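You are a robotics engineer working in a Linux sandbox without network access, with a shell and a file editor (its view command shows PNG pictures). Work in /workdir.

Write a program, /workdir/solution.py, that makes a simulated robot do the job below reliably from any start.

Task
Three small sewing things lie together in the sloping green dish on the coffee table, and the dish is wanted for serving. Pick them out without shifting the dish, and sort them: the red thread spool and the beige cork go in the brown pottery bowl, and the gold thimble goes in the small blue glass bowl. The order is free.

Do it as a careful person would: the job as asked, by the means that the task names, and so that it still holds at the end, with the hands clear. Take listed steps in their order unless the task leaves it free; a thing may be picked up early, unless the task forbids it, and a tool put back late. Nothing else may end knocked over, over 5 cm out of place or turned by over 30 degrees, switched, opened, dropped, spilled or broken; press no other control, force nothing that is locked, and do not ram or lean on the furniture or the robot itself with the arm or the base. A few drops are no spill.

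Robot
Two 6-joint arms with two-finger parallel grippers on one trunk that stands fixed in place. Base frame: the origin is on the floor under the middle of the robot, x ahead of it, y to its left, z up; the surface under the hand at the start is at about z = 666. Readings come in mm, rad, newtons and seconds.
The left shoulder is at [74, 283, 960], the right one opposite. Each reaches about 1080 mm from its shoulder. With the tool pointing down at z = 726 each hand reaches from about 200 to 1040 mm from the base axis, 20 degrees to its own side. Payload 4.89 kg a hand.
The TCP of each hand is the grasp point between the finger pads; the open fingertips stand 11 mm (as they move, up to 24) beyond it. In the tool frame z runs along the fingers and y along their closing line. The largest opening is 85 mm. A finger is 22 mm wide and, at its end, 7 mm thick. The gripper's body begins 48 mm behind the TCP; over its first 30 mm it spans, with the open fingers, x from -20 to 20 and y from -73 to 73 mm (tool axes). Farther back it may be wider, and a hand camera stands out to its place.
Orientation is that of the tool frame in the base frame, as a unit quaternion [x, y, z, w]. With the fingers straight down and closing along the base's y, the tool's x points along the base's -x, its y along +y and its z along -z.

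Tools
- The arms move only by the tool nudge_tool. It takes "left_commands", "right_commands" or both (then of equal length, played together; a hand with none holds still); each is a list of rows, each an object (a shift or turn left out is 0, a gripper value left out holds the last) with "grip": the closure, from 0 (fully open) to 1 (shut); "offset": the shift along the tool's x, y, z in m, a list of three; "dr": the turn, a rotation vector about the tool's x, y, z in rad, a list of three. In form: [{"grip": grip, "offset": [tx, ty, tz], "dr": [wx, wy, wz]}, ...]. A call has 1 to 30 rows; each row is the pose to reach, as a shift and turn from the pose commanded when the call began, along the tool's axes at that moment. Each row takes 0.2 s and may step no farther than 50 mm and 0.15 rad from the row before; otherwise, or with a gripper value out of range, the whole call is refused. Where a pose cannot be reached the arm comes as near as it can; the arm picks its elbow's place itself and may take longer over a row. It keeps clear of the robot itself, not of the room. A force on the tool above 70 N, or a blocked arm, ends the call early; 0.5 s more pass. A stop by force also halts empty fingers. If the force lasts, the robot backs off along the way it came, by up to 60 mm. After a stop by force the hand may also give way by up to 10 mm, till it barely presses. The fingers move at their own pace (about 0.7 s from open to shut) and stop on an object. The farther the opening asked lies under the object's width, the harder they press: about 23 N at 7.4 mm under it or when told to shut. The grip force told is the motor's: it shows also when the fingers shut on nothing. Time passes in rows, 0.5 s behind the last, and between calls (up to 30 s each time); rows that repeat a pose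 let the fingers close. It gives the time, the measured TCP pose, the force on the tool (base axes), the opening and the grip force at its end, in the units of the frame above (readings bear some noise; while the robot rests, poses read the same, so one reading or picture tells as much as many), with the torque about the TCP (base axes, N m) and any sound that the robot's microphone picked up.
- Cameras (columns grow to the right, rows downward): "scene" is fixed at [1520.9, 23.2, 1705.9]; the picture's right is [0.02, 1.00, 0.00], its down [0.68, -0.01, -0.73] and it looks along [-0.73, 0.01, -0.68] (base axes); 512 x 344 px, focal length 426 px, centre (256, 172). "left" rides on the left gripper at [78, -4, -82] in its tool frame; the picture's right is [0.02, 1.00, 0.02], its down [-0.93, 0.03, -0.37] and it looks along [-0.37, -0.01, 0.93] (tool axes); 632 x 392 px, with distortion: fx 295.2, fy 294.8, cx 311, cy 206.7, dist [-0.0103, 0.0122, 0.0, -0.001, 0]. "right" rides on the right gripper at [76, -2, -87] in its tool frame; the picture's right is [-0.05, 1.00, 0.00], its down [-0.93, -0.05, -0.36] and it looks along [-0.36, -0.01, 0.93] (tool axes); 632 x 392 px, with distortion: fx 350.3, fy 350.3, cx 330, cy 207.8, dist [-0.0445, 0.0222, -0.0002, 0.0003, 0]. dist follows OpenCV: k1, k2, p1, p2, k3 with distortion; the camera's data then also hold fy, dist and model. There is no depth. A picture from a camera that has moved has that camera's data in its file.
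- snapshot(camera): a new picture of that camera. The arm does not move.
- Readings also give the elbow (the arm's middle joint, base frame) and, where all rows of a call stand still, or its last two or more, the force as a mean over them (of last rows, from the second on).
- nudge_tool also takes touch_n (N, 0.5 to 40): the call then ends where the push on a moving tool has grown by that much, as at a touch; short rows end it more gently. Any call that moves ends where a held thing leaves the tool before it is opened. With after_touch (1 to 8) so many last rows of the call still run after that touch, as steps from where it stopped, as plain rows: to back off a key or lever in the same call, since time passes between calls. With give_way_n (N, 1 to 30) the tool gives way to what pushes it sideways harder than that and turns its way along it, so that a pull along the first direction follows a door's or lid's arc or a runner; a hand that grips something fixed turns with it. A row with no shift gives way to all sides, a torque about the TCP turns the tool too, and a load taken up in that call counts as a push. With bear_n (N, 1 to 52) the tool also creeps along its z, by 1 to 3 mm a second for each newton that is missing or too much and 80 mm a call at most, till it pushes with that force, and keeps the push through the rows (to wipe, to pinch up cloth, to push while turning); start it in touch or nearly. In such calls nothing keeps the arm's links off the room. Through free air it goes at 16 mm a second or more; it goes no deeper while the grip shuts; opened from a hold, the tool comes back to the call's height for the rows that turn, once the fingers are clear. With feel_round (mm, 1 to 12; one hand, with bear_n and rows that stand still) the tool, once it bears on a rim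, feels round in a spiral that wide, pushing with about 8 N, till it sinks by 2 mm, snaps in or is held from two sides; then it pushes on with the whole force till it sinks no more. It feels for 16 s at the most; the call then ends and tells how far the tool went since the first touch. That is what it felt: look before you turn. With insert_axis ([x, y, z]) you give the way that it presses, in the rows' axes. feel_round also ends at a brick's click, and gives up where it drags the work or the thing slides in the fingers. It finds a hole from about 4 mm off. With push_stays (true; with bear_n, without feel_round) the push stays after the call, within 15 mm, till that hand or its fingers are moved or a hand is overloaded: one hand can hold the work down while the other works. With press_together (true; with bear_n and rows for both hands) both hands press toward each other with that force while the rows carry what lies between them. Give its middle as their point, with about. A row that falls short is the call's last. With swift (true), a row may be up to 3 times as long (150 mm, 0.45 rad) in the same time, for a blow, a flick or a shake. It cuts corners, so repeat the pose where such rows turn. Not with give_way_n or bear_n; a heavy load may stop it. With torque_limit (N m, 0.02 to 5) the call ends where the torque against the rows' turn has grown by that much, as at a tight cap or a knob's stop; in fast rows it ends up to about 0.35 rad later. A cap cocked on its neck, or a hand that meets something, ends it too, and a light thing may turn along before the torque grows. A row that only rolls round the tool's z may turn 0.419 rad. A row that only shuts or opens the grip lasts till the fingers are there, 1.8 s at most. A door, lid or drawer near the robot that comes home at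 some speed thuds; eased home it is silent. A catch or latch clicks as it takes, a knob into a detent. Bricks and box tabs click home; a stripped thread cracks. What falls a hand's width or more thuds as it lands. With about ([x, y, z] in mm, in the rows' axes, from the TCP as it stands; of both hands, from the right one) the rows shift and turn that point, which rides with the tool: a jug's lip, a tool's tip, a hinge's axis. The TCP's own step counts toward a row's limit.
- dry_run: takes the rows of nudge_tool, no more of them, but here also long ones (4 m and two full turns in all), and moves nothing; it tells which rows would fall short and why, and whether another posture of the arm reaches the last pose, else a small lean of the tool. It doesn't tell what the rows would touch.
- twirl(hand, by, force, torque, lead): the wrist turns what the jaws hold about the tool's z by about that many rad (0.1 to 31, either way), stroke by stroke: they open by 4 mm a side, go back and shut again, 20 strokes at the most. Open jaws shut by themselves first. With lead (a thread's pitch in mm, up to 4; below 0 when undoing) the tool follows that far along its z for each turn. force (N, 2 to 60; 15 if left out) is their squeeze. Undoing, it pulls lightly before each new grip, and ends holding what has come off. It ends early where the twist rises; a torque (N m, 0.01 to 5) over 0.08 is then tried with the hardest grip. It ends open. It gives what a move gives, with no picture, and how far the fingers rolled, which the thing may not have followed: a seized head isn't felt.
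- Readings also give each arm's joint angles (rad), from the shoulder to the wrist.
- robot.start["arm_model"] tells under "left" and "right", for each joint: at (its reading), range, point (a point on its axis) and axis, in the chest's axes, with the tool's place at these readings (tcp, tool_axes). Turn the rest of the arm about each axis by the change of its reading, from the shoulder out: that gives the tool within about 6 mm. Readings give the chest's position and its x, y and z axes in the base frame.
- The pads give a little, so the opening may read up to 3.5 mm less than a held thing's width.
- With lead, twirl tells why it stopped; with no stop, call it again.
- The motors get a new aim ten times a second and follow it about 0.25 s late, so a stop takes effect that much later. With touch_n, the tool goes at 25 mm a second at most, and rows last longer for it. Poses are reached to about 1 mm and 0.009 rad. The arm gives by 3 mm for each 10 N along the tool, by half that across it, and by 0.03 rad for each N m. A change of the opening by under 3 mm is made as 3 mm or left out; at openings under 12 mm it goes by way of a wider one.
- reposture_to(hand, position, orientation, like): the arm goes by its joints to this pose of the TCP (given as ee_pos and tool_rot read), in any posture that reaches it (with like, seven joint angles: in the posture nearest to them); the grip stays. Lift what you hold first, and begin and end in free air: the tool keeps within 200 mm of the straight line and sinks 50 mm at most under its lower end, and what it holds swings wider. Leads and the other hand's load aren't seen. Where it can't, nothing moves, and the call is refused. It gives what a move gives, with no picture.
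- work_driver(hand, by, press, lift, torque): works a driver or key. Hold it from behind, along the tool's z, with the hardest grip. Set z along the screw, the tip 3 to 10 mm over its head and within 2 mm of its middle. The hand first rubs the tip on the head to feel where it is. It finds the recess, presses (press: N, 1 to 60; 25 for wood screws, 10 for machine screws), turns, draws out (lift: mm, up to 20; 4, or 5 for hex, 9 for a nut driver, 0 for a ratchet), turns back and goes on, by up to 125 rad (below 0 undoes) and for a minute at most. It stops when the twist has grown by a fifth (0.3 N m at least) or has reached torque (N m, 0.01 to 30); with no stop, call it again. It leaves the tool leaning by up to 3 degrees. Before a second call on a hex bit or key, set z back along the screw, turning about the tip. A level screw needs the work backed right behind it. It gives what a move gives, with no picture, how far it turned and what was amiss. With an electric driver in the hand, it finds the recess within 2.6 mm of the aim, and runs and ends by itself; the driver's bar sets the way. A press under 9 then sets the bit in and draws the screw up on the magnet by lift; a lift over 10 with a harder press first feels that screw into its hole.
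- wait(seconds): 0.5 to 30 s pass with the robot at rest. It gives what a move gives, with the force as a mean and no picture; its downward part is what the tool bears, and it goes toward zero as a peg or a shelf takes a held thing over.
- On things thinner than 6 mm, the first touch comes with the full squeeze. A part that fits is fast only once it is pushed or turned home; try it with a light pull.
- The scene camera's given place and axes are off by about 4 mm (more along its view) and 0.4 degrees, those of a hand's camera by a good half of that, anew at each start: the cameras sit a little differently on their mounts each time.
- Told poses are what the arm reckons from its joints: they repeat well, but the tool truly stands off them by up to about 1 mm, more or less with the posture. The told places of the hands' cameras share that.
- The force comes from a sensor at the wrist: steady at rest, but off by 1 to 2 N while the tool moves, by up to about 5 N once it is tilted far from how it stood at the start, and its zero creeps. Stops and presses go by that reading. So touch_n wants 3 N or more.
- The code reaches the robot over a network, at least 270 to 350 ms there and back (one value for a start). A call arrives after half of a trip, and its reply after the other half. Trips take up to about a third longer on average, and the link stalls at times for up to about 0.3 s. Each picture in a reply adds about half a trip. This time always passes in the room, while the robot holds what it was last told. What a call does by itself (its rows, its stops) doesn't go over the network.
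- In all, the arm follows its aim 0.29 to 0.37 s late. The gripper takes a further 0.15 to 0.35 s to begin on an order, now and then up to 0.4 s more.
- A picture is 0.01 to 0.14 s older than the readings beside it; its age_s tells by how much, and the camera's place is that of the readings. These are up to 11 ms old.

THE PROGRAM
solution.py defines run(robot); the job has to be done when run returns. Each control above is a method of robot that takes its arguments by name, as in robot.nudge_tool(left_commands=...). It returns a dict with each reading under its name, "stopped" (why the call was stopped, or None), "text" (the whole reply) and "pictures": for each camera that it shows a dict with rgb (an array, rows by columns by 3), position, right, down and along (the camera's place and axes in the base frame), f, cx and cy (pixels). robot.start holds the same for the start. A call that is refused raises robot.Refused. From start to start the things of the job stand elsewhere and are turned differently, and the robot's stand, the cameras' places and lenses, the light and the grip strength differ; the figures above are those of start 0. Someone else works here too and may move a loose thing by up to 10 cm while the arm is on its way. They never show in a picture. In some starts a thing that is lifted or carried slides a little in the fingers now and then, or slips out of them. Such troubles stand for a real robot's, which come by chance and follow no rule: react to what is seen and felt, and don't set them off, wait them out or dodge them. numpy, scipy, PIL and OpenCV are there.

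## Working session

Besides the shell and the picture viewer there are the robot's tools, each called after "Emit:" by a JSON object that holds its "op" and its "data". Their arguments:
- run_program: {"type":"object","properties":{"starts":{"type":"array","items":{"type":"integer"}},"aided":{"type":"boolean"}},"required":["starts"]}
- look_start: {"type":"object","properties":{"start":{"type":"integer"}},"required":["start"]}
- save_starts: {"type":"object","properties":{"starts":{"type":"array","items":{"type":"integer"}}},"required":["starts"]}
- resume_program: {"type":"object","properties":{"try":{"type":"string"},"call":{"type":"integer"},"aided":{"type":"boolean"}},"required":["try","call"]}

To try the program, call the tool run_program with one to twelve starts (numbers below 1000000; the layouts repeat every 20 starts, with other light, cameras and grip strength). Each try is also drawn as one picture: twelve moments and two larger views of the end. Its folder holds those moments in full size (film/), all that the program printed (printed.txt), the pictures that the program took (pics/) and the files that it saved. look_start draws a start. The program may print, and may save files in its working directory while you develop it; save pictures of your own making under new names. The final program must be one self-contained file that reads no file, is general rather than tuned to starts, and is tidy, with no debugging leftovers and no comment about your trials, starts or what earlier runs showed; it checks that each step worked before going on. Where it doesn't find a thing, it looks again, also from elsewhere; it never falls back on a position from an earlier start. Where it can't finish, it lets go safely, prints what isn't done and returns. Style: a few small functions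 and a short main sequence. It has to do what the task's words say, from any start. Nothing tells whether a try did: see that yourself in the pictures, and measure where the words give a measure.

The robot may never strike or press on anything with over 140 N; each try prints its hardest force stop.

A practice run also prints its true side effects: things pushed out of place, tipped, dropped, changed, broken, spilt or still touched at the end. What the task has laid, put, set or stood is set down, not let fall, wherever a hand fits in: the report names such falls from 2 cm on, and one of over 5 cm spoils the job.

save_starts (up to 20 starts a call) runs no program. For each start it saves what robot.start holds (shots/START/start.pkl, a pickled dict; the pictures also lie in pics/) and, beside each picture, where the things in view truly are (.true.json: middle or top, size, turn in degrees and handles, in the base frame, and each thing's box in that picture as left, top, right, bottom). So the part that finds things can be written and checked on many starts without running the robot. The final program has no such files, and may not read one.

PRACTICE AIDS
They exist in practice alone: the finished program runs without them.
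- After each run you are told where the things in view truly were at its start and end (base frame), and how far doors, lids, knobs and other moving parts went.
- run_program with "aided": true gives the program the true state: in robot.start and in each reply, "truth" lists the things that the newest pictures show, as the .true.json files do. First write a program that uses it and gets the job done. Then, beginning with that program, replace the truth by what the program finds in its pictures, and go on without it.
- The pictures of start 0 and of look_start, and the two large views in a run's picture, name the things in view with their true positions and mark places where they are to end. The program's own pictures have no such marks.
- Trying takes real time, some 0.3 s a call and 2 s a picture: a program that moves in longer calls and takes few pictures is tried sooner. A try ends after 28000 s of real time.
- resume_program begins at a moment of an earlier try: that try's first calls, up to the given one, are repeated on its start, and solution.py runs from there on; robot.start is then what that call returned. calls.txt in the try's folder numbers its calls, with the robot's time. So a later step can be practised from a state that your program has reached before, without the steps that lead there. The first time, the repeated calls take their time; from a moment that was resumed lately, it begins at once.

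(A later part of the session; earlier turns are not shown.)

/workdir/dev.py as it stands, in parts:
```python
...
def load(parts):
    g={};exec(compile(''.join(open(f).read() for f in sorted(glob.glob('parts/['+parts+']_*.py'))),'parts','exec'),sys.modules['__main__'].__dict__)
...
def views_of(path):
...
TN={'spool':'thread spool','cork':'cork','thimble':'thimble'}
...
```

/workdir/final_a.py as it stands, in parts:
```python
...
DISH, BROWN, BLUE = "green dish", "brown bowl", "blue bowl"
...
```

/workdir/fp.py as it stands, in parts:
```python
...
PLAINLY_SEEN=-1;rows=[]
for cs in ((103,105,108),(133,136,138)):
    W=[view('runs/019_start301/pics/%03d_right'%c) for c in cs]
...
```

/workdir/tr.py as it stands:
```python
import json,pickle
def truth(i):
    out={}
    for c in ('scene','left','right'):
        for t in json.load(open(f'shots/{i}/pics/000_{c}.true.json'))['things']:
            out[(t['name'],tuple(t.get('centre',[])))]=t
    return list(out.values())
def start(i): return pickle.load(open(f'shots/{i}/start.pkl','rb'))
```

```bash
cd /workdir && cat parts/c_things.py parts/f_job.py
```

```text
# ---------------------------------------------------------------- the small things

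# Each thing's usual diameter and length, and its outline: (radius, height, material up to the next point).
THINGS = {
    "spool": (28.5, 43, [(0, -1, "wood"), (1, -1, "wood"), (0.94, -0.8, "thread"),
                         (0.94, 0.8, "wood"), (1, 1, "wood"), (0, 1, "")]),
    "cork": (26.5, 28.5, [(0, -1, "cork"), (1, -1, "cork"), (0.78, 1, "cork"), (0, 1, "")]),
    "thimble": (19, 23, [(0, -1, "gold"), (1, -1, "gold"), (0.78, 0.7, "gold"), (0.45, 1, "gold"), (0, 1, "")]),
}
MATERIALS = ["thread", "wood", "cork", "gold"]
PLAINLY_SEEN = 0.18     # the score from which on a fit counts as the thing


@dataclass
class Thing:
    name: str
    centre: np.ndarray
    axis: np.ndarray
    diameter: float
    length: float
    score: float

    def surface(self):
        return skin(self.name, np.r_[self.centre, self.axis, self.diameter, self.length][None])[0][0]

    def distance(self, points):
        """The signed distance of points from the cylinder round the thing."""
        along = (points - self.centre) @ self.axis
        across = np.linalg.norm(points - self.centre - along[..., None] * self.axis, axis=-1)
        a, b = abs(along) - self.length / 2, across - self.diameter / 2
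        return np.hypot(np.maximum(a, 0), np.maximum(b, 0)) + np.minimum(np.maximum(a, b), 0)


def room(points, others):
    """For each set of points, its least distance from the other things."""
    return np.min([other.distance(points).min(1) for other in others] + [np.full(len(points), 20.0)], axis=0)


@lru_cache
def patches(name):
    """Small patches of a thing of radius and half length 1: places, normals times areas, materials."""
    places, normals, materials = [], [], []
    outline = THINGS[name][2]
    for (r0, h0, material), (r1, h1, _) in zip(outline, outline[1:]):
        bands = int(4.5 * np.hypot(r1 - r0, h1 - h0)) + 1
        for part in (np.arange(bands) + 0.5) / bands:
            r, h = r0 + part * (r1 - r0), h0 + part * (h1 - h0)
            spokes = Rotation.from_rotvec(len(places) * UP).apply(ring(1, int(22 * r) + 3))
            places.append(r * spokes + h * UP)
            normals.append(((h1 - h0) * spokes - (r1 - r0) * UP) * 2 * np.pi * r / len(spokes) / bands)
            materials += [MATERIALS.index(material)] * len(spokes)
    return np.vstack(places), np.vstack(normals), np.array(materials)


def skin(name, guesses):
    """The patches' places and area normals for each guess (centre, axis, diameter, length)."""
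    places, normals, _ = patches(name)
    axis = unit(guesses[:, 3:6])
    side = unit(np.cross(axis, [0.5, 0.3, 0.8]))
    frames = np.stack([side, np.cross(axis, side), axis], axis=1)
    size = guesses[:, None, [6, 6, 7]] / 2
    return guesses[:, None, :3] + (places * size) @ frames, (normals * size.prod(2, keepdims=True) / size) @ frames


def material_maps(view, others):
    """Per material and pixel, from 1 (its colour) to -1; 0 where the hand or another thing is."""
    r, y = view.redness, view.yellowness
    thread = 1.3 * between(r, 0.75, 9, 0.15)
    warm = between(r, -0.05, 0.75, 0.07) * between(view.tint, 0.16, 9, 0.1)
    pale = between(view.rgb.min(2), 0.6, 9, 0.1) * np.interp(y, [0.05, 0.15], [0.6, 1])
    wood = np.maximum(warm * (1 - 0.6 * between(y, 0.9, 9, 0.15)), pale)
    cork = warm * (1 - 0.8 * between(y - np.minimum(r, 0.35), 0.52, 9, 0.1))
    # Gold that mirrors the green dish is yellower and less red, but so is the shadow beside another thing.
    redder = r if others else r + 0.3 * np.maximum(y - 0.7, 0)
    gold = np.minimum(np.interp(redder, [-0.22, -0.08, 0.08, 0.2, 0.4, 0.7, 1], [0.1, 0.5, 0.85, 1, 1.5, 1.5, 0.5]),
                      np.interp(y, [-0.3, 0.1, 0.4, 0.7], [0.1, 0.5, 0.7, 1.5]))
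    free = np.prod([view.free] + [1 - view.outline(other.surface()) for other in others], axis=0)
    maps = np.dstack([(2 * match * (1 - view.ground) - 1) * free for match in (thread, wood, cork, gold)])
    return cv2.GaussianBlur(maps, (0, 0), 1.2)


def agreement(places, normals, materials, views, maps):
    """The area, per view, over which each guess covers its own colours, less that over which it does not."""
    total = 0
    for view, evidence in zip(views, maps):
        facing = np.maximum(np.sum(normals * unit(view.eye - places), axis=2), 0)
        total += np.sum(facing * view.look_up(evidence, places, materials), axis=1)
    return total / len(views)


def likely_seeds(name, views, maps, seeds):
    """The seed places at which most views show the thing's main colour."""
    colours = [cv2.blur(np.maximum(evidence[..., patches(name)[2].min()], 0), (17, 17)) for evidence in maps]
    votes = sum(view.look_up(colour, seeds).clip(0) ** 0.5 for view, colour in zip(views, colours))
    return seeds[np.argsort(-votes)[:40]]


def climb(merit, guesses, slack, rng):
    """Improves the best guesses by ever smaller random steps; gives the winner and its merit."""
    best = guesses[np.argsort(-merit(guesses))]
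    for count, spread, flip in ((12, 1, False), (4, 0.5, True), (1, 0.25, True), (1, 0.1, False)):
        best = np.vstack([best[:count]] + flip * [best[:count] * [1, 1, 1, -1, -1, -1, 1, 1]])
        for _ in range(7):
            changes = rng.normal(size=(120 // len(best), len(best), 8)) * np.r_[2.5, 2.5, 2.5, 0.3, 0.3, 0.3, slack]
            changes *= np.linspace(0, 1.5 * spread, len(changes))[:, None, None]
            merits = merit((best + changes).reshape(-1, 8)).reshape(changes.shape[:2])
            best = best + changes[merits.argmax(0), range(len(best))]
            best[:, 3:6] = unit(best[:, 3:6])
        best = best[np.argsort(-merits.max(0))]
    return best[0], merits.max()


def fit_thing(name, views, others, seeds, scene):
    """The pose and size in which the thing, resting on its floor, explains the views best."""
    def merit(guesses):
        places, normals = skin(name, guesses)
        hover = (places[:, ::2, 2] - scene.floor_at(places[:, ::2])).min(1)
        overlap = np.minimum(room(places[:, ::4], others), 0)
        height = guesses[:, 2] - scene.floor_at(guesses[:, :3]) - hover
        odd_size = np.sum(((guesses[:, 6:] - usual) / slack) ** 2, axis=1)
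        seen = agreement(places, normals, patches(name)[2], views, maps) / usual.prod()
        unlikely = np.log1p((hover / 3) ** 2) + np.log1p((overlap / 3) ** 2)
        return seen - 0.008 * odd_size - 0.04 * unlikely - 0.12 * (height / usual[1] - 0.4)

    rng = np.random.default_rng(1)
    usual = scene.scale * np.array(THINGS[name][:2])
    slack = usual * (0.06 if name == "thimble" else 0.02)
    maps = [material_maps(view, others) for view in views]
    centres = rng.choice(likely_seeds(name, views, maps, seeds), 400)
    best, score = climb(merit, np.c_[centres, unit(rng.normal(size=(400, 3))), np.tile(usual, (400, 1))], slack, rng)
    return Thing(name, best[:3], best[3:6], *best[6:], score)


def fit_things(names, views, seeds, scene):
    """Those of the named things that the views show near the seed places."""
    found = {}
    for name in names * 2 if len(names) > 1 else names:
        found.pop(name, None)
        thing = fit_thing(name, views, list(found.values()), seeds, scene)
        if thing.score > PLAINLY_SEEN:
            found[name] = thing
    return list(found.values())


def still_there(thing, others, view):
    """Whether a new view shows the thing where it was found."""
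    shifts = grid(range(-16, 17, 2), range(-16, 17, 2), [0])
    guesses = np.c_[thing.centre + shifts, np.tile(np.r_[thing.axis, thing.diameter, thing.length], (len(shifts), 1))]
    distance = np.linalg.norm(thing.centre - view.eye)
    nearer = [other for other in others if np.linalg.norm(other.centre - view.eye) < distance]
    seen = agreement(*skin(thing.name, guesses), patches(thing.name)[2], [view], [material_maps(view, nearer)])
    return seen[np.linalg.norm(shifts, axis=1) < 4].max() > max(0.85 * seen.max(), 0)


# ---------------------------------------------------------------- moving

def travel(arms, scene, hand, goal):
    """Brings a hand to a pose at or above the carrying height."""
    lift(arms, scene, hand)
    arms.go(hand, scene.route(hand, arms.pose(hand), goal), shift=22 if arms.held else 35)


def lift(arms, scene, hand):
    raised = scene.raised(arms.pose(hand))
    if arms.pose(hand)[2] < raised[2] - 5:
        arms.go(hand, [raised], shift=8)


def park(arms, scene, hands):
    for hand in hands:
        if np.linalg.norm(arms.pose(hand) - survey_pose(hand)) > 10:
            travel(arms, scene, hand, survey_pose(hand))


def choose_hand(arms, scene, source, goal):
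    """The hand that best reaches both places; the other one is parked."""
    def merit(hand):
        favour = (1.4 if hand == arms.at_work else 1) * 0.4 ** max(arms.setbacks[hand] - 1, 0)
        return favour * scene.ease(hand, source) * min(scene.ease(hand, goal) + 1e-4, 0.15)

    idle, arms.at_work = sorted(SIDE, key=merit)
    park(arms, scene, [idle])
    return arms.at_work


# ---------------------------------------------------------------- looking

def survey(arms, shift=0):
    """Lifts both hands high over the table and takes three pictures with each."""
    views = []
    for hand in SIDE:
        high = arms.pose(hand)
        high[2] = SURVEY[0][2]
        arms.go(hand, [high], shift=45)
        arms.grip(hand, OPEN)
        pictures = []
        for station in range(len(SURVEY)):
            arms.go(hand, [survey_pose(hand, station) + np.r_[shift, np.zeros(5)]], shift=45)
            pictures.append(arms.picture(hand))
        if hand not in arms.mount:
            arms.mount[hand] = mount_error([View(*picture, np.zeros(3)) for picture in pictures])
        views += [View(*picture, arms.mount[hand]) for picture in pictures]
    return views


def find_scene(arms):
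    """Surveys the table, and again from other places if something is not seen."""
    views = []
    for shift in (0, -140, 70):
        with reported(arms):
            views += survey(arms, shift)
            return Scene(views, find_vessels(views[-2 * len(SURVEY):]))
    raise Trouble("the table is not as the task tells")


def look_at(arms, scene, hand, target, count, spread=0.65, distance=110):
    """Views of a place: one from as straight above as can be, the others from ways a spread apart."""
    poses = attitudes(20, range(-36, 37, 12), range(-24, 25, 12))
    poses[:, :3] = target + 20 * UP - turn_of(poses).apply([15, 0, distance])
    poses = scene.raised(poses)
    gaps = scene.clearance(hand, poses)
    if gaps.max() <= SAFE_GAP:
        raise Trouble(f"the {hand} hand cannot get to where it has to look")
    poses, gaps = poses[gaps > SAFE_GAP], gaps[gaps > SAFE_GAP]
    ways = unit(carried(poses, CAMERA)[:, 0] - target)
    rays = target + 15 * UP + np.arange(10, 70, 10)[:, None, None] * ways
    blocked = sum(rays[..., 2] < scene.table + vessel.top_at(rays, 8) for vessel in scene.vessels.values()).mean(0)
    views, worth = [], -np.maximum(np.arccos(ways[:, 2]), 0.2)
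    variety = np.random.default_rng(int(arms.reading["time_s"])).random(len(poses))
    basis = 0.01 * np.minimum(gaps, 35) - 2 * blocked + 0.05 * variety
    for _ in range(count):
        turning = np.linalg.norm((poses - arms.pose(hand))[:, 3:], axis=1)
        travel(arms, scene, hand, poses[np.argmax(basis + worth - 0.06 * turning)])
        views.append(arms.look(hand))
        apart = np.min([np.linalg.norm(ways - unit(view.eye - target), axis=1) for view in views], axis=0)
        worth = np.minimum(apart, spread) - np.maximum(np.arccos(ways[:, 2]), spread)
    return views


def update_vessel(scene, name, views):
    """Measures a vessel anew; tells whether it is plainly seen where it was expected."""
    old = scene.vessels[name]
    new, shift = old.sighted(views[-1])
    if shift < 20:
        tables = scene.table + np.arange(-12, 13) if name == DISH and len(views) > 2 else [scene.table]
        new = find_vessel(name, views, new.foot, 1.4 * old.radius, tables, old.radius + np.arange(-3, 4), 1.2)
    note("vessel", new, "shift", shift)
    if new.score > 0.3:
        scene.vessels[name] = new
        for vessel in scene.vessels.values():
            vessel.foot[2] = scene.table
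    return new.score > 0.3 and shift < 20


def look_into(arms, scene, hand, name):
    """Views into a vessel, following it if it has been moved."""
    count, spread = {DISH: (3, 0.65), BROWN: (3, 0.38), BLUE: (2, 0.28)}[name]
    for _ in range(3):
        views = look_at(arms, scene, hand, scene.vessels[name].foot, count, spread)
        if update_vessel(scene, name, views):
            return views
        update_vessel(scene, name, look_at(arms, scene, hand, scene.vessels[name].foot, 1, distance=230))
    raise Trouble(f"the {name} is not to be seen")


def measure_vessels(arms, scene):
    """Looks closely at each vessel; at the dish first, as it gives the table's height."""
    for name in (DISH, BLUE, BROWN):
        with reported(arms):
            look_into(arms, scene, choose_hand(arms, scene, scene.vessels[DISH].foot, scene.vessels[name].foot), name)


def inspect(arms, scene, hand, place):
    """Finds out which things lie at a place, and how."""
    holder = scene.holder(place)
    expected = scene.things_in(holder)
    if holder:
        views = look_into(arms, scene, hand, holder)
        place, radius = scene.vessels[holder].foot, scene.vessels[holder].radius - 15
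    else:
        views, radius = look_at(arms, scene, hand, np.r_[place[:2], scene.table], 3), 90
    seeds = grid(*[np.arange(-100, 101, 4)] * 2, np.arange(8, 70, 4)) + np.r_[place[:2], scene.table]
    near = np.linalg.norm((seeds - place)[:, :2], axis=1) < radius
    seeds = seeds[near & (abs(seeds[:, 2] - scene.floor_at(seeds) - 22) < 16)]
    for thing in expected:
        del scene.things[thing.name]
    missing = [name for name in THINGS if name not in scene.things and not (arms.held and arms.held.name == name)]
    found = fit_things(missing, [scene.prepared(view, holder) for view in views], seeds, scene)
    scene.things.update({thing.name: thing for thing in found if scene.holder(thing.centre) == holder})
    note("inspect", holder, place, missing, keep=(holder, place, missing, len(views)))
    for name in missing: note("found", scene.things.get(name, "NO " + name))


def likely_places(arms, scene, name):
    """Where to look for a thing: where it was last, where the table has changed, and in each vessel."""
    yield scene.things[name].centre if name in scene.things else arms.left_at.get(name, scene.vessels[DISH].foot)
    park(arms, scene, SIDE)
    yield from scene.strays(survey(arms))
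    for vessel in VESSELS:
        yield scene.vessels[vessel].foot


def locate(arms, scene, name):
    """Looks till the thing is found, and gives the hand that has seen it."""
    for place in likely_places(arms, scene, name):
        with reported(arms):
            hand = choose_hand(arms, scene, place, scene.vessels[GOALS[name]].foot)
            inspect(arms, scene, hand, place)
            if name in scene.things:
                return hand
    return None


# ---------------------------------------------------------------- handling

def lower(arms, hand, pose):
    """Feels its way down to a pose; gives how far short of it the hand has stopped."""
    if not arms.move(hand, [backed(pose, 40)], shift=4, touch_n=5):
        arms.move(hand, [pose], shift=1.5, touch_n=4)
    note("lowered", (pose - arms.pose(hand))[:3], bool(arms.reading["stopped"]))
    return (pose - arms.pose(hand))[:3] @ turn_of(pose).apply(UP)


def pick(arms, scene, hand, name, tried):
    """Grips a thing, if possible in another way than those tried, and lifts it."""
    thing = scene.things[name]
    others = [other for other in scene.things.values() if other is not thing]
    pose, opening, width = plan_grasp(scene, hand, arms.pose(hand), thing, others, tried)
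    travel(arms, scene, hand, scene.raised(pose))
    arms.grip(hand, opening)
    if not still_there(thing, others, scene.prepared(arms.look(hand), scene.holder(thing.centre))):
        raise Trouble(f"the {name} is not where it was")
    tried.append(pose)
    if lower(arms, hand, pose) > 4:
        raise Trouble(f"the fingers met something on the way to the {name}")
    if arms.reading["stopped"]:
        arms.go(hand, [backed(arms.pose(hand), 2)])
    arms.grip(hand, 0)
    del scene.things[name]
    note("gripped", arms.opening(hand), width, arms.reading[hand + "_wrist_force"], arms.reading[hand + "_grasp_force"])
    if not max(EMPTY, 0.55 * width) < arms.opening(hand) < width + 5:
        arms.grip(hand, opening)
        raise Trouble(f"the fingers did not close on the {name}")
    arms.take_over(hand, thing)
    arms.go(hand, [arms.pose(hand) + np.r_[LIFT_OFF * UP, 0, 0, 0]], shift=4)
    lift(arms, scene, hand)


def release(arms, scene, hand):
    note("release", arms.opening(hand))
    arms.grip(hand, arms.opening(hand) + RELEASE)
    arms.part_with(hand)
    lift(arms, scene, hand)


def confirm(arms, hand, vessel, tolerance):
    """Makes sure by a new picture that a vessel has not been moved."""
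    _, shift = vessel.sighted(arms.look(hand))
    note("confirm", shift, _.score)
    if shift > tolerance:
        raise Trouble(f"the {vessel.name} is not where it was")


def set_down(arms, scene, hand, goal):
    """Sets the held thing down in a bowl; after a setback, with a new look and more leeway."""
    leeway = min(16 + 8 * sum(arms.setbacks.values()), 32)
    if arms.setbacks:
        inspect(arms, scene, hand, scene.vessels[goal].foot)
    pose = plan_set_down(scene, hand, arms.pose(hand), arms.held, arms.opening(hand), scene.vessels[goal])
    travel(arms, scene, hand, scene.raised(pose))
    confirm(arms, hand, scene.vessels[goal], 0.4 * leeway)
    if lower(arms, hand, backed(pose, -2)) > leeway:
        raise Trouble(f"something is in the way in the {goal}")
    confirm(arms, hand, scene.vessels[goal], 16 + leeway)
    release(arms, scene, hand)


def put_back(arms, scene, hand, pose):
    """Sets the held thing down where it was taken or, if there is no way there, below the hand."""
    with reported(arms):
        travel(arms, scene, hand, scene.raised(pose))
    with reported(arms):
        if arms.held:
            lower(arms, hand, arms.pose(hand) + pose - scene.raised(pose))
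            release(arms, scene, hand)


# ---------------------------------------------------------------- the job

@contextmanager
def reported(arms):
    """Tells of a step that went wrong, and lets the job go on."""
    try:
        yield
    except (Trouble, arms.robot.Refused) as trouble:
        note("TROUBLE", trouble)
        print("Trouble:", trouble)
        arms.setbacks[arms.at_work] += 1


def sort_thing(arms, scene, name):
    """Works till the thing is seen in its bowl, and tells whether it is."""
    tried = []
    arms.setbacks.clear()
    for _ in range(ATTEMPTS):
        with reported(arms):
            if not arms.held:
                hand = locate(arms, scene, name)
                if not hand or scene.is_sorted(name):
                    return bool(hand)
                pick(arms, scene, hand, name, tried)
            set_down(arms, scene, hand, GOALS[name])
    if arms.held:
        put_back(arms, scene, hand, tried[-1])
    return False


def run(robot):
    arms, done = Arms(robot), dict.fromkeys(GOALS, False)
    with reported(arms):
        scene = find_scene(arms)
        measure_vessels(arms, scene)
        for name in 2 * list(GOALS):     # the second round checks the first and makes up for it
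            done[name] = not arms.held and sort_thing(arms, scene, name)
        park(arms, scene, SIDE)
    for name, goal in GOALS.items():
        print(f"The {name} is in the {goal}." if done[name] else f"Not done: the {name} was not seen in the {goal}.")
```

```bash
cd /workdir && cat refit.py rs.py && cat dev.py && ls runs | tail -40 && cat runs/019_start301/printed.txt && ls runs/019_start301/pics | grep png | tr '\n' ' '
```

```text
from dev import *
from multiprocessing import Pool
def note(*a,**k): pass
load('abcdef')
cv2.setNumThreads(1);PLAINLY_SEEN=0.03
import __main__ as M
def one(r):
    L,V=views_of(r);K=pickle.load(open(r+'/keep.pkl','rb'));out=[];seen=set()
    for j,(holder,place,missing,nv),ves,th in K:
        W=[v for v in V if v.call<=j][-nv:]
        if L[W[0].call-1][2].get(W[0].hand+'_grasp_force',0)>10 and L[W[0].call-1][2][W[0].hand+'_opening']>9: continue
        T={};[T.update(v.truth) for v in W]
        here={n:T[TN[n]] for n in TN if TN[n] in T and np.linalg.norm((T[TN[n]]['centre']-place)[:2])<(ves[holder][1] if holder else 110)}
        key=(holder,tuple(here),tuple(np.round(place/30)) if not holder else tuple(np.round(np.array(list(here.values())[0]["centre"])/4)) if len(here)==1 else 0)
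        if key in seen or (ONLY and str(holder)[:2] not in ONLY): continue
        seen.add(key)
        sc=Scene.__new__(Scene);sc.vessels={n:Vessel(n,f,R,1) for n,(f,R) in ves.items()};sc.things={};sc.first_views=V[:6]
        M.look_at=lambda *a,**k:W; M.update_vessel=lambda *a:True
        class A: held=None
        inspect(A,sc,'x',ves[holder][0] if holder else place)
        s=''
        for n in TN:
            if n in sc.things: s+=' %s%.2f/%.0f'%(n[0],sc.things[n].score,np.linalg.norm(sc.things[n].centre-here[n]['centre'])) if n in here else ' FALSE-%s%.2f'%(n,sc.things[n].score)
            elif n in here: s+=' MISS-'+n
        out.append('%d:%s%s'%(j,str(holder)[:2],s))
    return r[5:]+' '+' | '.join(out)
ONLY=[a[1:] for a in sys.argv[1:] if a[0]=='-']
with Pool(2) as p:
    for s in p.imap(one,[a for a in sys.argv[1:] if a[0]!='-']): print(s)
import re,sys,numpy as np
D={}
for l in open('/tmp/rf.txt'):
    run=l.split()[0]
    for part in l.split(' ',1)[1].split('|'):
        w=part.split()
        if not w: continue
        h=w[0].split(':')[1]
        for x in w[1:]:
            m=re.match(r'([sct])(-?[\d.]+)/(\d+)',x)
            if m: D.setdefault((h,m[1]),[]).append((float(m[2]),int(m[3]),run+':'+w[0]))
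            elif not(h=='No' and x.startswith('MISS')): print(run,w[0],x)
for k,a in sorted(D.items()): print(k,len(a),'score min',min(a)[::2],'med %.2f'%np.median([x[0] for x in a]),'err med',np.median([x[1] for x in a]),'max',max(a,key=lambda x:x[1])[1:])
import pickle,glob,sys,time
from tr import *
def load(parts):
    g={};exec(compile(''.join(open(f).read() for f in sorted(glob.glob('parts/['+parts+']_*.py'))),'parts','exec'),sys.modules['__main__'].__dict__)
def alltruth(i,L=()):
    T={t['name']:t for t in truth(i%20)}
    for r in L: T.update({t['name']:t for t in r.get('truth',[])})
    return T
def views_of(path):
    import __main__ as M
    L=pickle.load(open(path+'/log.pkl','rb'));s=L[0][2];V=[];import numpy as np;mt={'left':np.zeros(3),'right':np.zeros(3)}
    for j,(n,k,o) in enumerate(L):
        if 'time_s' in o: s=o
        if n=='snapshot' and k['camera']!='scene':
            h=k['camera'];v=M.View(o['pictures'][h],M.pose_of(s,h),s[h+'_opening'],mt[h]);v.call=j;v.hand=h;v.pose=M.pose_of(s,h);v.raw=o['pictures'][h]['rgb'];v.truth={t['name']:t for t in o.get('truth',[])};V.append(v);v.mount=mt[h]
            own=[w for w in V if w.hand==h]
            if len(own)==3:
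                mt[h]=M.mount_error(own)
                for w in own: w.eye=w.eye+M.turn_of(w.pose).apply(mt[h]);w.mount=mt[h]
    return L,V
TN={'spool':'thread spool','cork':'cork','thimble':'thimble'}
def draw(v,things,c,half=75,S=1.5):
    import numpy as np,cv2
    im=cv2.resize((v.rgb**.7*220).clip(0,255).astype(np.uint8)[...,::-1],None,fx=S,fy=S,interpolation=cv2.INTER_CUBIC)
    for t in things:
        cv2.polylines(im,[cv2.convexHull(((v.project(t.surface())+.5)*S).astype(np.int32))],True,{'spool':(255,255,0),'cork':(255,0,255),'thimble':(255,255,255)}[t.name],1)
    im=cv2.copyMakeBorder(im,400,400,400,400,0);c=(v.project(c)*S).clip(0,[632*S,392*S]).astype(int)+400;h=int(half*S)
    return im[c[1]-h:c[1]+h,c[0]-h:c[0]+h].copy()
015_start5
015_start9
016_start200
016_start202
016_start204
016_start206
016_start213
016_start215
016_start216
016_start217
016_start218
016_start219
017_start200
017_start221
017_start223
017_start225
017_start227
017_start237
018_start240
018_start241
018_start243
018_start245
018_start247
018_start248
018_start249
018_start250
018_start251
018_start252
018_start254
018_start256
019_start300
019_start301
019_start302
019_start303
019_start304
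019_start305
019_start306
019_start307
019_start308
019_start309
The spool is in the brown bowl.
Not done: the cork was not seen in the brown bowl.
The thimble is in the blue bowl.
000_left.png 000_right.png 000_scene.png 005_left.png 007_left.png 009_left.png 015_right.png 017_right.png 019_right.png 022_right.png 024_right.png 027_right.png 030_right.png 032_right.png 035_right.png 037_right.png 040_right.png 042_right.png 045_right.png 047_right.png 051_right.png 062_right.png 066_right.png 071_right.png 073_right.png 075_right.png 078_right.png 080_right.png 082_right.png 086_right.png 095_right.png 099_right.png 103_right.png 105_right.png 108_right.png 114_left.png 116_left.png 118_left.png 122_right.png 124_right.png 127_right.png 129_right.png 131_right.png 133_right.png 136_right.png 138_right.png 140_right.png 142_right.png 145_right.png 147_right.png 149_right.png 151_right.png 155_right.png 163_right.png 167_right.png 171_right.png 173_right.png 176_right.png 178_right.png 180_right.png 182_right.png 184_right.png 186_right.png 192_left.png 194_left.png 196_left.png 200_right.png 202_right.png 204_right.png 207_right.png 209_right.png 211_right.png 213_right.png 215_right.png 217_right.png 220_right.png 222_right.png 224_right.png 226_right.png 
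```

```bash
cd /workdir && cat parts/d_arm.py parts/e_scene.py; cat rec.py; cat mkfinal.py
```

```text
# ---------------------------------------------------------------- the arms

# Balls (x, y, z, radius) that cover a hand, in the tool frame: wrist, camera, box, knuckles, fingers.
HAND = np.array([(0, 0, z, 44) for z in range(-270, -89, 20)]
                + [(80, 0, -92, 28), (50, 0, -108, 20), (-42, 0, -78, 28), (-42, 0, -100, 28)]
                + [(0, side * y, z, r) for side in (1, -1)
                   for y, z, r in ((25, -65, 28), (50, -60, 28), (50, -35, 26), (46, -5, 18), (15, 8, 20))], float)


def arm_balls(hand, poses):
    """Balls that cover the arm at each pose (centres, radii), and whether the joints allow the pose."""
    side, turns = SIDE[hand], turn_of(poses).as_matrix()
    base, axis = np.array([60, 420 * side, 960]), turns[:, :, 2]
    wrist = poses[:, :3] - 242 * axis
    x, y, _ = (wrist - base).T
    heading = np.arctan2(y, x) + side * np.arcsin(134 / np.maximum(np.hypot(x, y), 134))
    out = np.c_[np.cos(heading), np.sin(heading), 0 * heading]
    inward = side * np.cross(out, UP)
    link = unit(side * np.cross(inward, axis))
    cuff = wrist - 100 * link - 134 * inward
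    far, high = np.sum((cuff - base) * out, axis=1), cuff[:, 2] - base[2]
    span = np.hypot(far, high)
    rise = np.arctan2(high, far) + np.arccos(np.clip((425 ** 2 - 392 ** 2 + span ** 2) / (850 * span), -1, 1))
    elbow = base + 425 * (np.cos(rise)[:, None] * out + np.sin(rise)[:, None] * UP)
    twist = np.arctan2(-np.sum(turns[:, :, 1] * link, axis=1), -np.sum(turns[:, :, 0] * link, axis=1))
    allowed = (span < 811) & (far > 170) & (abs(twist) < 2.9) & (abs(poses[:, 3] - heading - twist) < 1.5)
    links = [(base + 138 * inward, elbow + 138 * inward, 6, 65), (elbow, cuff + 7 * inward, 12, 50),
             (cuff - 15 * inward, cuff + 134 * inward, 5, 48), (wrist - 120 * link, wrist, 5, 46)]
    centres = [np.linspace(a, b, count, axis=1) for a, b, count, _ in links]
    centres.append(poses[:, None, :3] + HAND[:, :3] @ turns.transpose(0, 2, 1))
    radii = np.concatenate([[radius] * count for _, _, count, radius in links] + [HAND[:, 3]])
    return np.concatenate(centres, axis=1), radii, allowed


def steps(a, b, shift, turn):
    """The poses after a up to b, no farther apart than the given shift and turn."""
    count = int(max(np.linalg.norm((b - a)[:3]) / shift, np.linalg.norm((b - a)[3:]) / turn)) + 1
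    return np.linspace(a, b, count + 1)[1:]


def backed(poses, distance):
    """The poses drawn back along the tool's axis."""
    result = np.array(poses, float)
    result[..., :3] -= turn_of(poses).apply(UP) * np.asarray(distance)[..., None]
    return result


def attitudes(yaw_step, pitches, rolls):
    """Poses at the origin, leaning by each pitch (about the closing line) and roll, in degrees."""
    yaw, pitch, roll = np.radians(grid(np.arange(-220, 221, yaw_step), pitches, rolls)).T
    lean = (pitch + 1j * roll) * np.exp(1j * yaw)
    return np.c_[np.zeros((len(yaw), 3)), yaw, lean.real, lean.imag]


class Arms:
    """The robot's controls in terms of poses."""

    def __init__(self, robot):
        self.robot, self.reading = robot, robot.start
        self.mount = {}             # each camera's offset from its told place
        self.held = None            # the thing in the fingers, in the tool frame
        self.left_at = {}           # where each thing was when it last left the fingers
        self.at_work = None         # the hand that was chosen last
        self.setbacks = Counter()   # how many steps each hand has failed with the present thing

    def pose(self, hand):
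        return pose_of(self.reading, hand)

    def opening(self, hand):
        return self.reading[hand + "_opening"]

    def rows(self, hand, path):
        here = self.pose(hand)
        inverse = turn_of(here).inv()
        return [{"offset": (inverse.apply(pose[:3] - here[:3]) / 1000).tolist(),
                 "dr": (inverse * turn_of(pose)).as_rotvec().tolist()} for pose in path]

    def move(self, hand, goals, shift=30, turn=0.12, **options):
        """Goes straight from goal to goal; gives the reason if it was stopped."""
        stations = [self.pose(hand)] + list(goals)
        path = np.vstack([steps(a, b, shift, turn) for a, b in zip(stations, stations[1:])])
        for part in np.array_split(path, (len(path) + 29) // 30):
            self.reading = self.robot.nudge_tool(**{hand + "_commands": self.rows(hand, part)}, **options)
            if self.reading["stopped"]: note("stopped", self.reading["stopped"], self.opening(hand), self.reading[hand + "_wrist_force"])
            if self.held and self.opening(hand) < EMPTY:
                raise Trouble(f"the {self.part_with(hand)} has slipped out of the fingers")
            if self.reading["stopped"]:
                break
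        return self.reading["stopped"]

    def go(self, hand, goals, shift=30):
        """A move through free air, which has to arrive."""
        stopped = self.move(hand, goals, shift)
        if stopped or np.linalg.norm((self.pose(hand) - goals[-1])[:3]) > 8:
            raise Trouble(f"the {hand} hand did not get where it was sent: {stopped}")

    def grip(self, hand, opening):
        row = {"grip": float(np.clip(1 - opening / OPEN, 0, 1))}
        self.reading = self.robot.nudge_tool(**{hand + "_commands": [row, row]})

    def take_over(self, hand, thing):
        pose = self.pose(hand)
        inverse = turn_of(pose).inv()
        centre = inverse.apply(thing.centre - pose[:3]) * [1, 0, 1]
        self.held = replace(thing, centre=centre, axis=inverse.apply(thing.axis))

    def part_with(self, hand):
        pose, name = self.pose(hand), self.held.name
        self.left_at[name], self.held = pose[:3] + turn_of(pose).apply(self.held.centre), None
        return name

    def picture(self, hand):
        return self.robot.snapshot(camera=hand)["pictures"][hand], self.pose(hand), self.opening(hand)

    def look(self, hand):
        view = View(*self.picture(hand), self.mount[hand])
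        if self.held:
            view.free *= 1 - view.outline(view.pose[:3] + turn_of(view.pose).apply(self.held.surface()), 11)
        return view


# ---------------------------------------------------------------- the scene and the ways through it

def survey_pose(hand, station=-1):
    x, y, z = SURVEY[station]
    return np.array([x, SIDE[hand] * y, z, -SIDE[hand] * np.pi / 2, 0, 0])


class Scene:
    """What has been seen: the table, the vessels, the things, and what the arms have to keep off."""

    def __init__(self, views, vessels):
        self.first_views, self.vessels, self.things = views, vessels, {}
        clouds = {group[-1]: stereo_cloud(group) for group in np.reshape(views, (-1, len(SURVEY)))}
        lamp = find_lamp(np.vstack(list(clouds.values())), self.table, LAMP_HEIGHT * self.scale)
        shapes = [(lamp, lamp[2] * np.array(LAMP_FOOT + LAMP_SHADE))]
        shapes += [(post, [(50, 15), (22, 40), (25, post[2])]) for post in find_posts(clouds, self.table, lamp)]
        fixed = [grid([100, 150], np.arange(-520, 521, 15), [770, 800])]     # the robot's own crossbar
        fixed += [lathe(shape, 8) + np.r_[at[:2], self.table] for at, shape in shapes]
        other_hand = lathe([(20, -25), (100, 40), (100, 300)], 15)
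        self.obstacles = {hand: cKDTree(np.vstack(fixed + [other_hand + survey_pose(hand)[:3] * [1, -1, 1]]))
                          for hand in SIDE}
        note("scene", self.table, self.scale, [np.round(at).tolist() for at, _ in shapes], list(self.vessels.values()))

    @property
    def table(self):
        return self.vessels[DISH].foot[2]

    @property
    def scale(self):
        return self.vessels[DISH].radius / VESSELS[DISH][0]

    def holder(self, point):
        """The name of the vessel that a point is in or over, if there is one."""
        return next((name for name, vessel in self.vessels.items() if vessel.floor_at(point)), None)

    def things_in(self, holder):
        return [thing for thing in self.things.values() if self.holder(thing.centre) == holder]

    def is_sorted(self, name):
        return any(thing.name == name for thing in self.things_in(GOALS[name]))

    def prepared(self, view, holder):
        """A view made ready to find things in a vessel, or on the part of the table that was bare at first."""
        if holder:
            view.confine(self.vessels[holder])
            return view
        bare = [view.warped(old.bare(), old, self.table) for old in self.first_views]
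        for vessel in self.vessels.values():
            bare.append(view.outline(vessel.foot + ring(vessel.radius + 10, 30)))
            view.free *= 1 - view.outline(vessel.surface(), 5)
        view.free *= np.max(bare, axis=0)
        view.ground = between(view.tint - np.average(view.tint, weights=view.free + 1e-6), -9, 0.17, 0.07)
        return view

    def strays(self, views):
        """The places where a new survey shows a warm colour and the first one showed the bare table."""
        points = grid(np.arange(200, 1200, 5), np.arange(-750, 751, 5), [self.table + 10])
        votes = 0
        for old, new in zip(self.first_views, views):
            warmer = between(new.tint - new.warped(old.tint, old, self.table), 0.2, 9, 0.08)
            news = warmer * new.free * new.warped(old.bare(), old, self.table)
            votes += new.look_up(cv2.blur(news, (7, 7)), points)
        for _ in range(3):
            spot = points[votes.argmax()]
            note("stray", spot, votes.max())
            if votes.max() > 0.15:
                yield spot
            votes[np.linalg.norm(points - spot, axis=1) < 70] = 0

    def floor_at(self, points):
        middle = points.reshape(-1, 3).mean(0)
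        return self.table + sum(vessel.floor_at(points) for vessel in self.vessels.values()
                                if np.linalg.norm(middle - vessel.foot) < vessel.radius + 180)

    def clearance(self, hand, poses):
        """The gap between the arm and the obstacles at each pose, up to 60; -99 if out of reach."""
        centres, radii, allowed = arm_balls(hand, poses)
        allowed &= carried(poses, CAMERA)[:, 0, 2] > self.table + 60
        gaps = np.full(len(poses), -99.0)
        gaps[allowed] = (self.obstacles[hand].query(centres[allowed], distance_upper_bound=125)[0] - radii).min(1)
        return np.minimum(gaps, 60)

    def raised(self, poses):
        """The poses drawn back to the height at which a held thing passes over the bowls."""
        lack = np.maximum(self.table + 135 - poses[..., 2], 0)
        return backed(poses, lack / np.cos(np.linalg.norm(poses[..., 4:], axis=-1)))

    def access(self, hand, poses):
        """The least clearance on the way down to each pose."""
        return np.min([self.clearance(hand, stage) for stage in np.linspace(poses, self.raised(poses), 4)], axis=0)

    def ease(self, hand, place):
        """The share of the attitudes in which the hand can bring its fingertips to a place."""
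        poses = attitudes(30, range(-36, 37, 18), range(-20, 21, 20))
        poses[:, :3] = *place[:2], self.table + 20
        return np.mean(self.access(hand, backed(poses, 24)) > SAFE_GAP)

    def route(self, hand, start, goal):
        """Stations from start to goal that keep off the obstacles."""
        def gap(stations):
            path = np.vstack([steps(a, b, 20, 0.15) for a, b in zip([start] + stations, stations)])
            return self.clearance(hand, path).min()

        wanted = min(self.clearance(hand, np.array([start, goal])).min() - 4, 35)
        shifts = np.random.default_rng(0).normal(size=(300, 6)) * [100, 100, 100, 0.6, 0.15, 0.15]
        shifts[:, 2] = abs(shifts[:, 2])
        for shift in shifts * np.linspace(0, 2, len(shifts))[:, None]:
            aside = shift * [1, 1, 1, 0, 0, 0]
            for stations in ([(start + goal) / 2 + shift, goal], [start + aside, goal + aside, goal]):
                if gap(stations) >= wanted:
                    return stations
        raise Trouble(f"there is no free way for the {hand} arm")


# ---------------------------------------------------------------- planning a grasp and a set-down

def hand_points(opening):
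    """Points along the edges of the pads, the knuckles, the camera and the gripper's body, in the tool frame."""
    half, tip = opening / 2, tip_reach(opening)
    points = [grid([-11, -4, 4, 11], [half, half + 7.5], [tip, tip - 8, tip - 17])]
    edges = (11, 0, 28), (11, 11, 28), (11, 15, 35), (14, 21, 41), (14, 28, 47), (20, 34, 55), (20, 39, 68)
    points += [grid([-wide, 0, wide], [half + out], [tip - back]) for wide, out, back in edges]
    points = np.vstack(points + [grid([-66, -50, -35, 35, 55, 75, 95], [20], [-76])])
    return np.vstack([points, points * [1, -1, 1]])


def carried(poses, points):
    """Points of the tool frame as they stand at each pose."""
    return poses[:, None, :3] + points @ turn_of(poses).as_matrix().transpose(0, 2, 1)


def posture_merit(scene, hand, poses, now):
    """Favours poses that are far from the obstacles, upright and little turned from the present one."""
    gaps = scene.access(hand, poses)
    merit = 0.25 * np.minimum(gaps - 30, 0) - 4 * np.linalg.norm(poses[:, 4:], axis=1) - 0.3 * abs(poses[:, 3] - now[3])
    return np.where(gaps > SAFE_GAP, merit, -np.inf)


def plan_grasp(scene, hand, now, thing, others, tried):
    """The pose, opening and width of the grasp that holds the thing best and leaves the fingers most room."""
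    poses = attitudes(10, range(-42, 43, 6), range(-24, 25, 8))
    poses[:, :3] = thing.centre
    axes = turn_of(poses).inv().apply(thing.axis)
    endwise = abs(axes[:, 1]) > 0.7
    slant = abs(np.arcsin(np.minimum(abs(axes[:, 1]), 1)) - endwise * np.pi / 2)
    basis = np.where(slant < 0.26, posture_merit(scene, hand, backed(poses, 15), now) - 15 * slant, -np.inf)
    basis -= sum(3 * np.cos(poses[:, 3] - pose[3]) ** 8 for pose in tried) + 0.5 * endwise
    best = (-np.inf,)
    for width, kind in ((thing.diameter, ~endwise), (thing.length, endwise)):
        kind = kind & (basis > basis.max() - 9)
        contact = np.linspace(-0.4, 0.25, 5)[:, None, None] * thing.length * axes[kind]
        for gap, depth, aside in grid([3, 5, 8], [*range(9), 10, 13], [-5, 0, 5]) if kind.any() else []:
            grasps = poses[kind]
            grasps[:, :3] -= turn_of(grasps).apply([aside, 0, tip_reach(width) - depth])
            points = carried(grasps, np.vstack([hand_points(width + 2 * gap), hand_points(width)]))
            over_floor = (points[..., 2] - scene.floor_at(points + LIFT_OFF * UP)).min(1)
            on_pad = np.minimum(depth - contact[..., 2], 26 - 2 * abs(aside + contact[..., 0]))
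            merit = (basis[kind] + np.interp(over_floor, [-99, 1, 5], [-300, 0, 2.6])
                     + 1.5 * np.minimum(room(points, others), 3.5) + 1.5 * np.log(gap)
                     + 6 * np.log(2 + np.clip(on_pad, -1, 14)).mean(0) - 0.15 * abs(aside))
            if merit.max() > best[0]:
                best = merit.max(), grasps[merit.argmax()], width + 2 * gap, width
                k = merit.argmax(); info = gap, depth, aside, over_floor[k], room(points, others)[k], np.degrees(slant[kind][k]) + 100 * endwise[kind][k], scene.access(hand, grasps[k:k + 1])[0]  # note
    if best[0] == -np.inf:
        raise Trouble(f"the {hand} hand cannot get at the {thing.name}")
    note("grasp", hand, thing.name, *best, "gap depth aside floor room slant access", np.array(info))
    return best[1:]


def plan_set_down(scene, hand, now, held, opening, vessel):
    """The pose at which the held thing (given in the tool frame) rests in the vessel, with room to let go."""
    others = scene.things_in(vessel.name)
    swept = np.vstack([held.surface()[::stride] - back * UP for back, stride in ((0, 3), (20, 7), (40, 7))])
    poses = attitudes(20, range(-42, 43, 7), range(-30, 31, 10))
    poses[:, :3] = vessel.foot + 25 * UP - turn_of(poses).apply(held.centre)
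    askew = abs(np.sin(2 * np.arccos(np.clip(turn_of(poses).apply(held.axis)[:, 2], -1, 1))))
    off_centre = 0.24 * vessel.radius * (list(GOALS.values()).count(vessel.name) > 1 + len(others))
    spots = [ring(share * vessel.radius, 12 if share else 1) for share in (0, 0.12, 0.24, 0.33, 0.44, 0.55)]
    best = (-np.inf,)
    for spot in np.vstack(spots):
        tried = poses + np.r_[spot, 0, 0, 0]
        points = carried(tried, np.vstack([swept, hand_points(opening + RELEASE)]))
        sink = (points[..., 2] - scene.table - vessel.top_at(points, 2)).min(1)
        tried[:, 2] -= sink
        points[..., 2] -= sink[:, None]
        fall = points[:, :len(swept), 2].min(1) - scene.floor_at(vessel.foot)
        merit = (np.interp(room(points, others), [-15, 1, 8], [-75, -9, 0]) - 0.7 * fall - 2 * askew
                 - 0.3 * abs(np.linalg.norm(spot) - off_centre))
        good = merit > max(best[0], -45)
        if good.any():
            merit = merit[good] + posture_merit(scene, hand, tried[good], now)
            if merit.max() > best[0]:
                k = merit.argmax(); info = spot, fall[good][k], room(points, others)[good][k], askew[good][k]  # note
                best = merit.max(), tried[good][merit.argmax()]
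    if best[0] == -np.inf:
        raise Trouble(f"the {hand} hand cannot get into the {vessel.name}")
    note("set", *best, "spot fall free askew", np.hstack(info))
    return best[1]




class _Rec:
    def __init__(s, r):
        s._r = r; s.start = r.start; s.Refused = r.Refused; s.log = [('start', {}, r.start)]
    def __getattr__(s, n):
        def f(**k):
            o = getattr(s._r, n)(**k); s.log.append((n, k, o)); return o
        return f
_run = run
_notes = []; _keep = []
def note(*a, keep=None):
    np.set_printoptions(precision=2, suppress=True, linewidth=200)
    _notes.append('[%d] ' % (len(_R.log) - 1) + ' '.join(str(x) for x in a))
    if keep:
        import sys
        sc = sys._getframe(1).f_locals['scene']
        _keep.append((len(_R.log) - 1, keep, {n: (v.foot.copy(), v.radius) for n, v in sc.vessels.items()}, {n: dict(vars(t)) for n, t in sc.things.items()}))
def run(robot):
    import pickle
    global _R
    _R = _Rec(robot)
    try:
        _run(_R)
        for c in ('left', 'right', 'scene'): _R.snapshot(camera=c)
    finally:
        pickle.dump(_R.log, open('log.pkl', 'wb')); pickle.dump(_keep, open('keep.pkl', 'wb')); open('notes.txt', 'w').write('\n'.join(_notes) + '\n')
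import glob,re,sys
src=''.join(open(f).read() for f in sorted(glob.glob('parts/*.py')))
out=[l for l in src.split('\n') if 'note(' not in l and not l.rstrip().endswith('# note')]
s='\n'.join(out).rstrip()+'\n'
compile(s,'solution.py','exec')
open(sys.argv[1] if len(sys.argv)>1 else 'solution.py','w').write(s)
print(len(out),'lines')
```

```bash
cd /workdir && sed -i 's/(133,136,138)/(136,138,140),(182,184,186)/' fp.py && python fp.py && cat runs/019_start301/calls.txt | head -20; ls runs/019_start301
```

```text
{'spool': (array([ 372., -259.,  698.]), np.float64(0.52)), 'cork': (array([ 356., -229.,  693.]), np.float64(0.08))}
[np.float32(0.47), np.float32(0.52)] [array([0.35, 0.35, 0.33, 0.33, 0.35], dtype=float32), array([0.41, 0.41, 0.42, 0.41, 0.41], dtype=float32)]
[np.float32(0.45), np.float32(0.5)] [array([0.35, 0.34, 0.31, 0.35, 0.37], dtype=float32), array([0.38, 0.4 , 0.41, 0.42, 0.4 ], dtype=float32)]
[np.float32(0.45), np.float32(0.49)] [array([0.4 , 0.37, 0.34, 0.31, 0.34], dtype=float32), array([0.42, 0.39, 0.4 , 0.4 , 0.41], dtype=float32)]
{'spool': (array([ 373., -252.,  698.]), np.float64(0.47)), 'cork': (array([ 361., -224.,  695.]), np.float64(0.14))}
[np.float32(0.49), np.float32(0.53)] [array([0.38, 0.33, 0.39, 0.46, 0.41], dtype=float32), array([0.4 , 0.42, 0.44, 0.47, 0.41], dtype=float32)]
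[np.float32(0.48), np.float32(0.51)] [array([0.39, 0.35, 0.33, 0.38, 0.39], dtype=float32), array([0.42, 0.41, 0.42, 0.43, 0.39], dtype=float32)]
[np.float32(0.5), np.float32(0.53)] [array([0.34, 0.35, 0.36, 0.41, 0.33], dtype=float32), array([0.41, 0.42, 0.42, 0.42, 0.37], dtype=float32)]
{'spool': (array([ 373., -253.,  698.]), np.float64(0.56)), 'cork': (array([ 359., -224.,  695.]), np.float64(0.08))}
[np.float32(0.49), np.float32(0.53)] [array([0.37, 0.32, 0.33, 0.38, 0.4 ], dtype=float32), array([0.38, 0.4 , 0.4 , 0.4 , 0.42], dtype=float32)]
[np.float32(0.49), np.float32(0.53)] [array([0.33, 0.33, 0.37, 0.39, 0.36], dtype=float32), array([0.41, 0.41, 0.43, 0.42, 0.42], dtype=float32)]
[np.float32(0.46), np.float32(0.5)] [array([0.41, 0.38, 0.33, 0.34, 0.39], dtype=float32), array([0.42, 0.42, 0.42, 0.41, 0.4 ], dtype=float32)]
1 2.4 s nudge_tool
2 3.8 s nudge_tool
3 7.6 s nudge_tool
4 7.9 s snapshot
5 9.5 s nudge_tool
6 9.8 s snapshot
7 11.4 s nudge_tool
8 11.7 s snapshot
9 15.2 s nudge_tool
10 16.6 s nudge_tool
11 20.4 s nudge_tool
12 20.7 s snapshot
13 22.3 s nudge_tool
14 22.6 s snapshot
15 24.1 s nudge_tool
16 24.5 s snapshot
17 36.1 s nudge_tool
18 36.4 s snapshot
19 39.2 s nudge_tool
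20 39.5 s snapshot
calls.txt
film
film.png
pics
printed.txt
solution.py
```

View /workdir/pics/o.png

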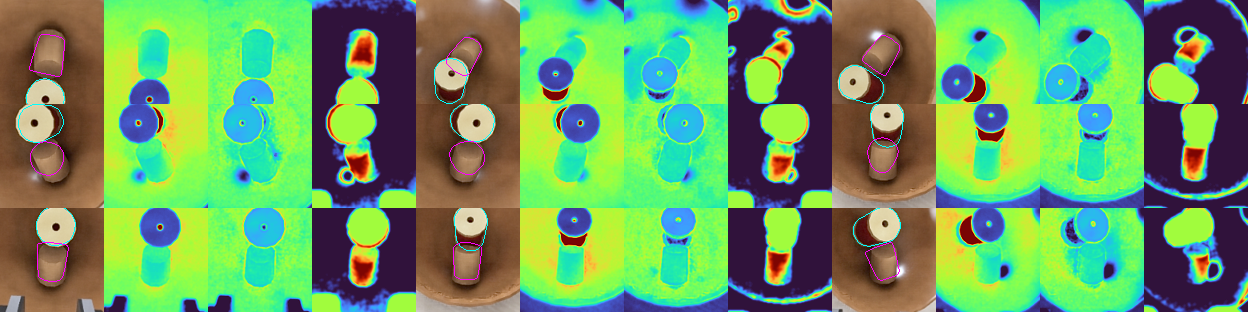

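```bash
cd /workdir && ls -d runs/*/keep.pkl | wc -l && cat > mkbr.py <<'E'
from dev import *
import json
def note(*a,**k): pass
load('abcdef')
import __main__ as M
cases=[]
for r in sorted(glob.glob('runs/*/keep.pkl')):
    r=r[:-9]
    try:
        L,V=views_of(r);K=pickle.load(open(r+'/keep.pkl','rb'))
    except Exception as e: print(r,e);continue
    seen=set()
    try:
      for j,(holder,place,missing,nv),ves,th in K:
        if holder!=BROWN: continue
        W=[v for v in V if v.call<=j][-nv:]
        if L[W[0].call-1][2].get(W[0].hand+'_grasp_force',0)>10 and L[W[0].call-1][2][W[0].hand+'_opening']>9: continue
        T={};[T.update(v.truth) for v in W]
        if not T: continue
        here={n:np.array(T[TN[n]]['centre']) for n in TN if TN[n] in T and np.linalg.norm((T[TN[n]]['centre']-place)[:2])<ves[holder][1]}
        if tuple(here) in seen: continue
        seen.add(tuple(here))
        for v in W: v.raw=None;v.truth=None
        cases.append((r[5:]+':%d'%j,W,ves,here))
    except Exception as e: print(r,e)
print(len(cases),Counter(tuple(c[3]) for c in cases))
import os;os.makedirs('/tmp/br',exist_ok=True)
for c in cases: pickle.dump(c,open('/tmp/br/%s.pkl'%c[0],'wb'))
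E
time python mkbr.py; du -sh /tmp/br; nproc
```

```text
46
94 Counter({('spool',): 45, ('spool', 'cork'): 44, (): 4, ('cork',): 1})
1.5G	/tmp/br
2
real	1m57.119s
user	1m55.812s
sys	0m8.310s
```

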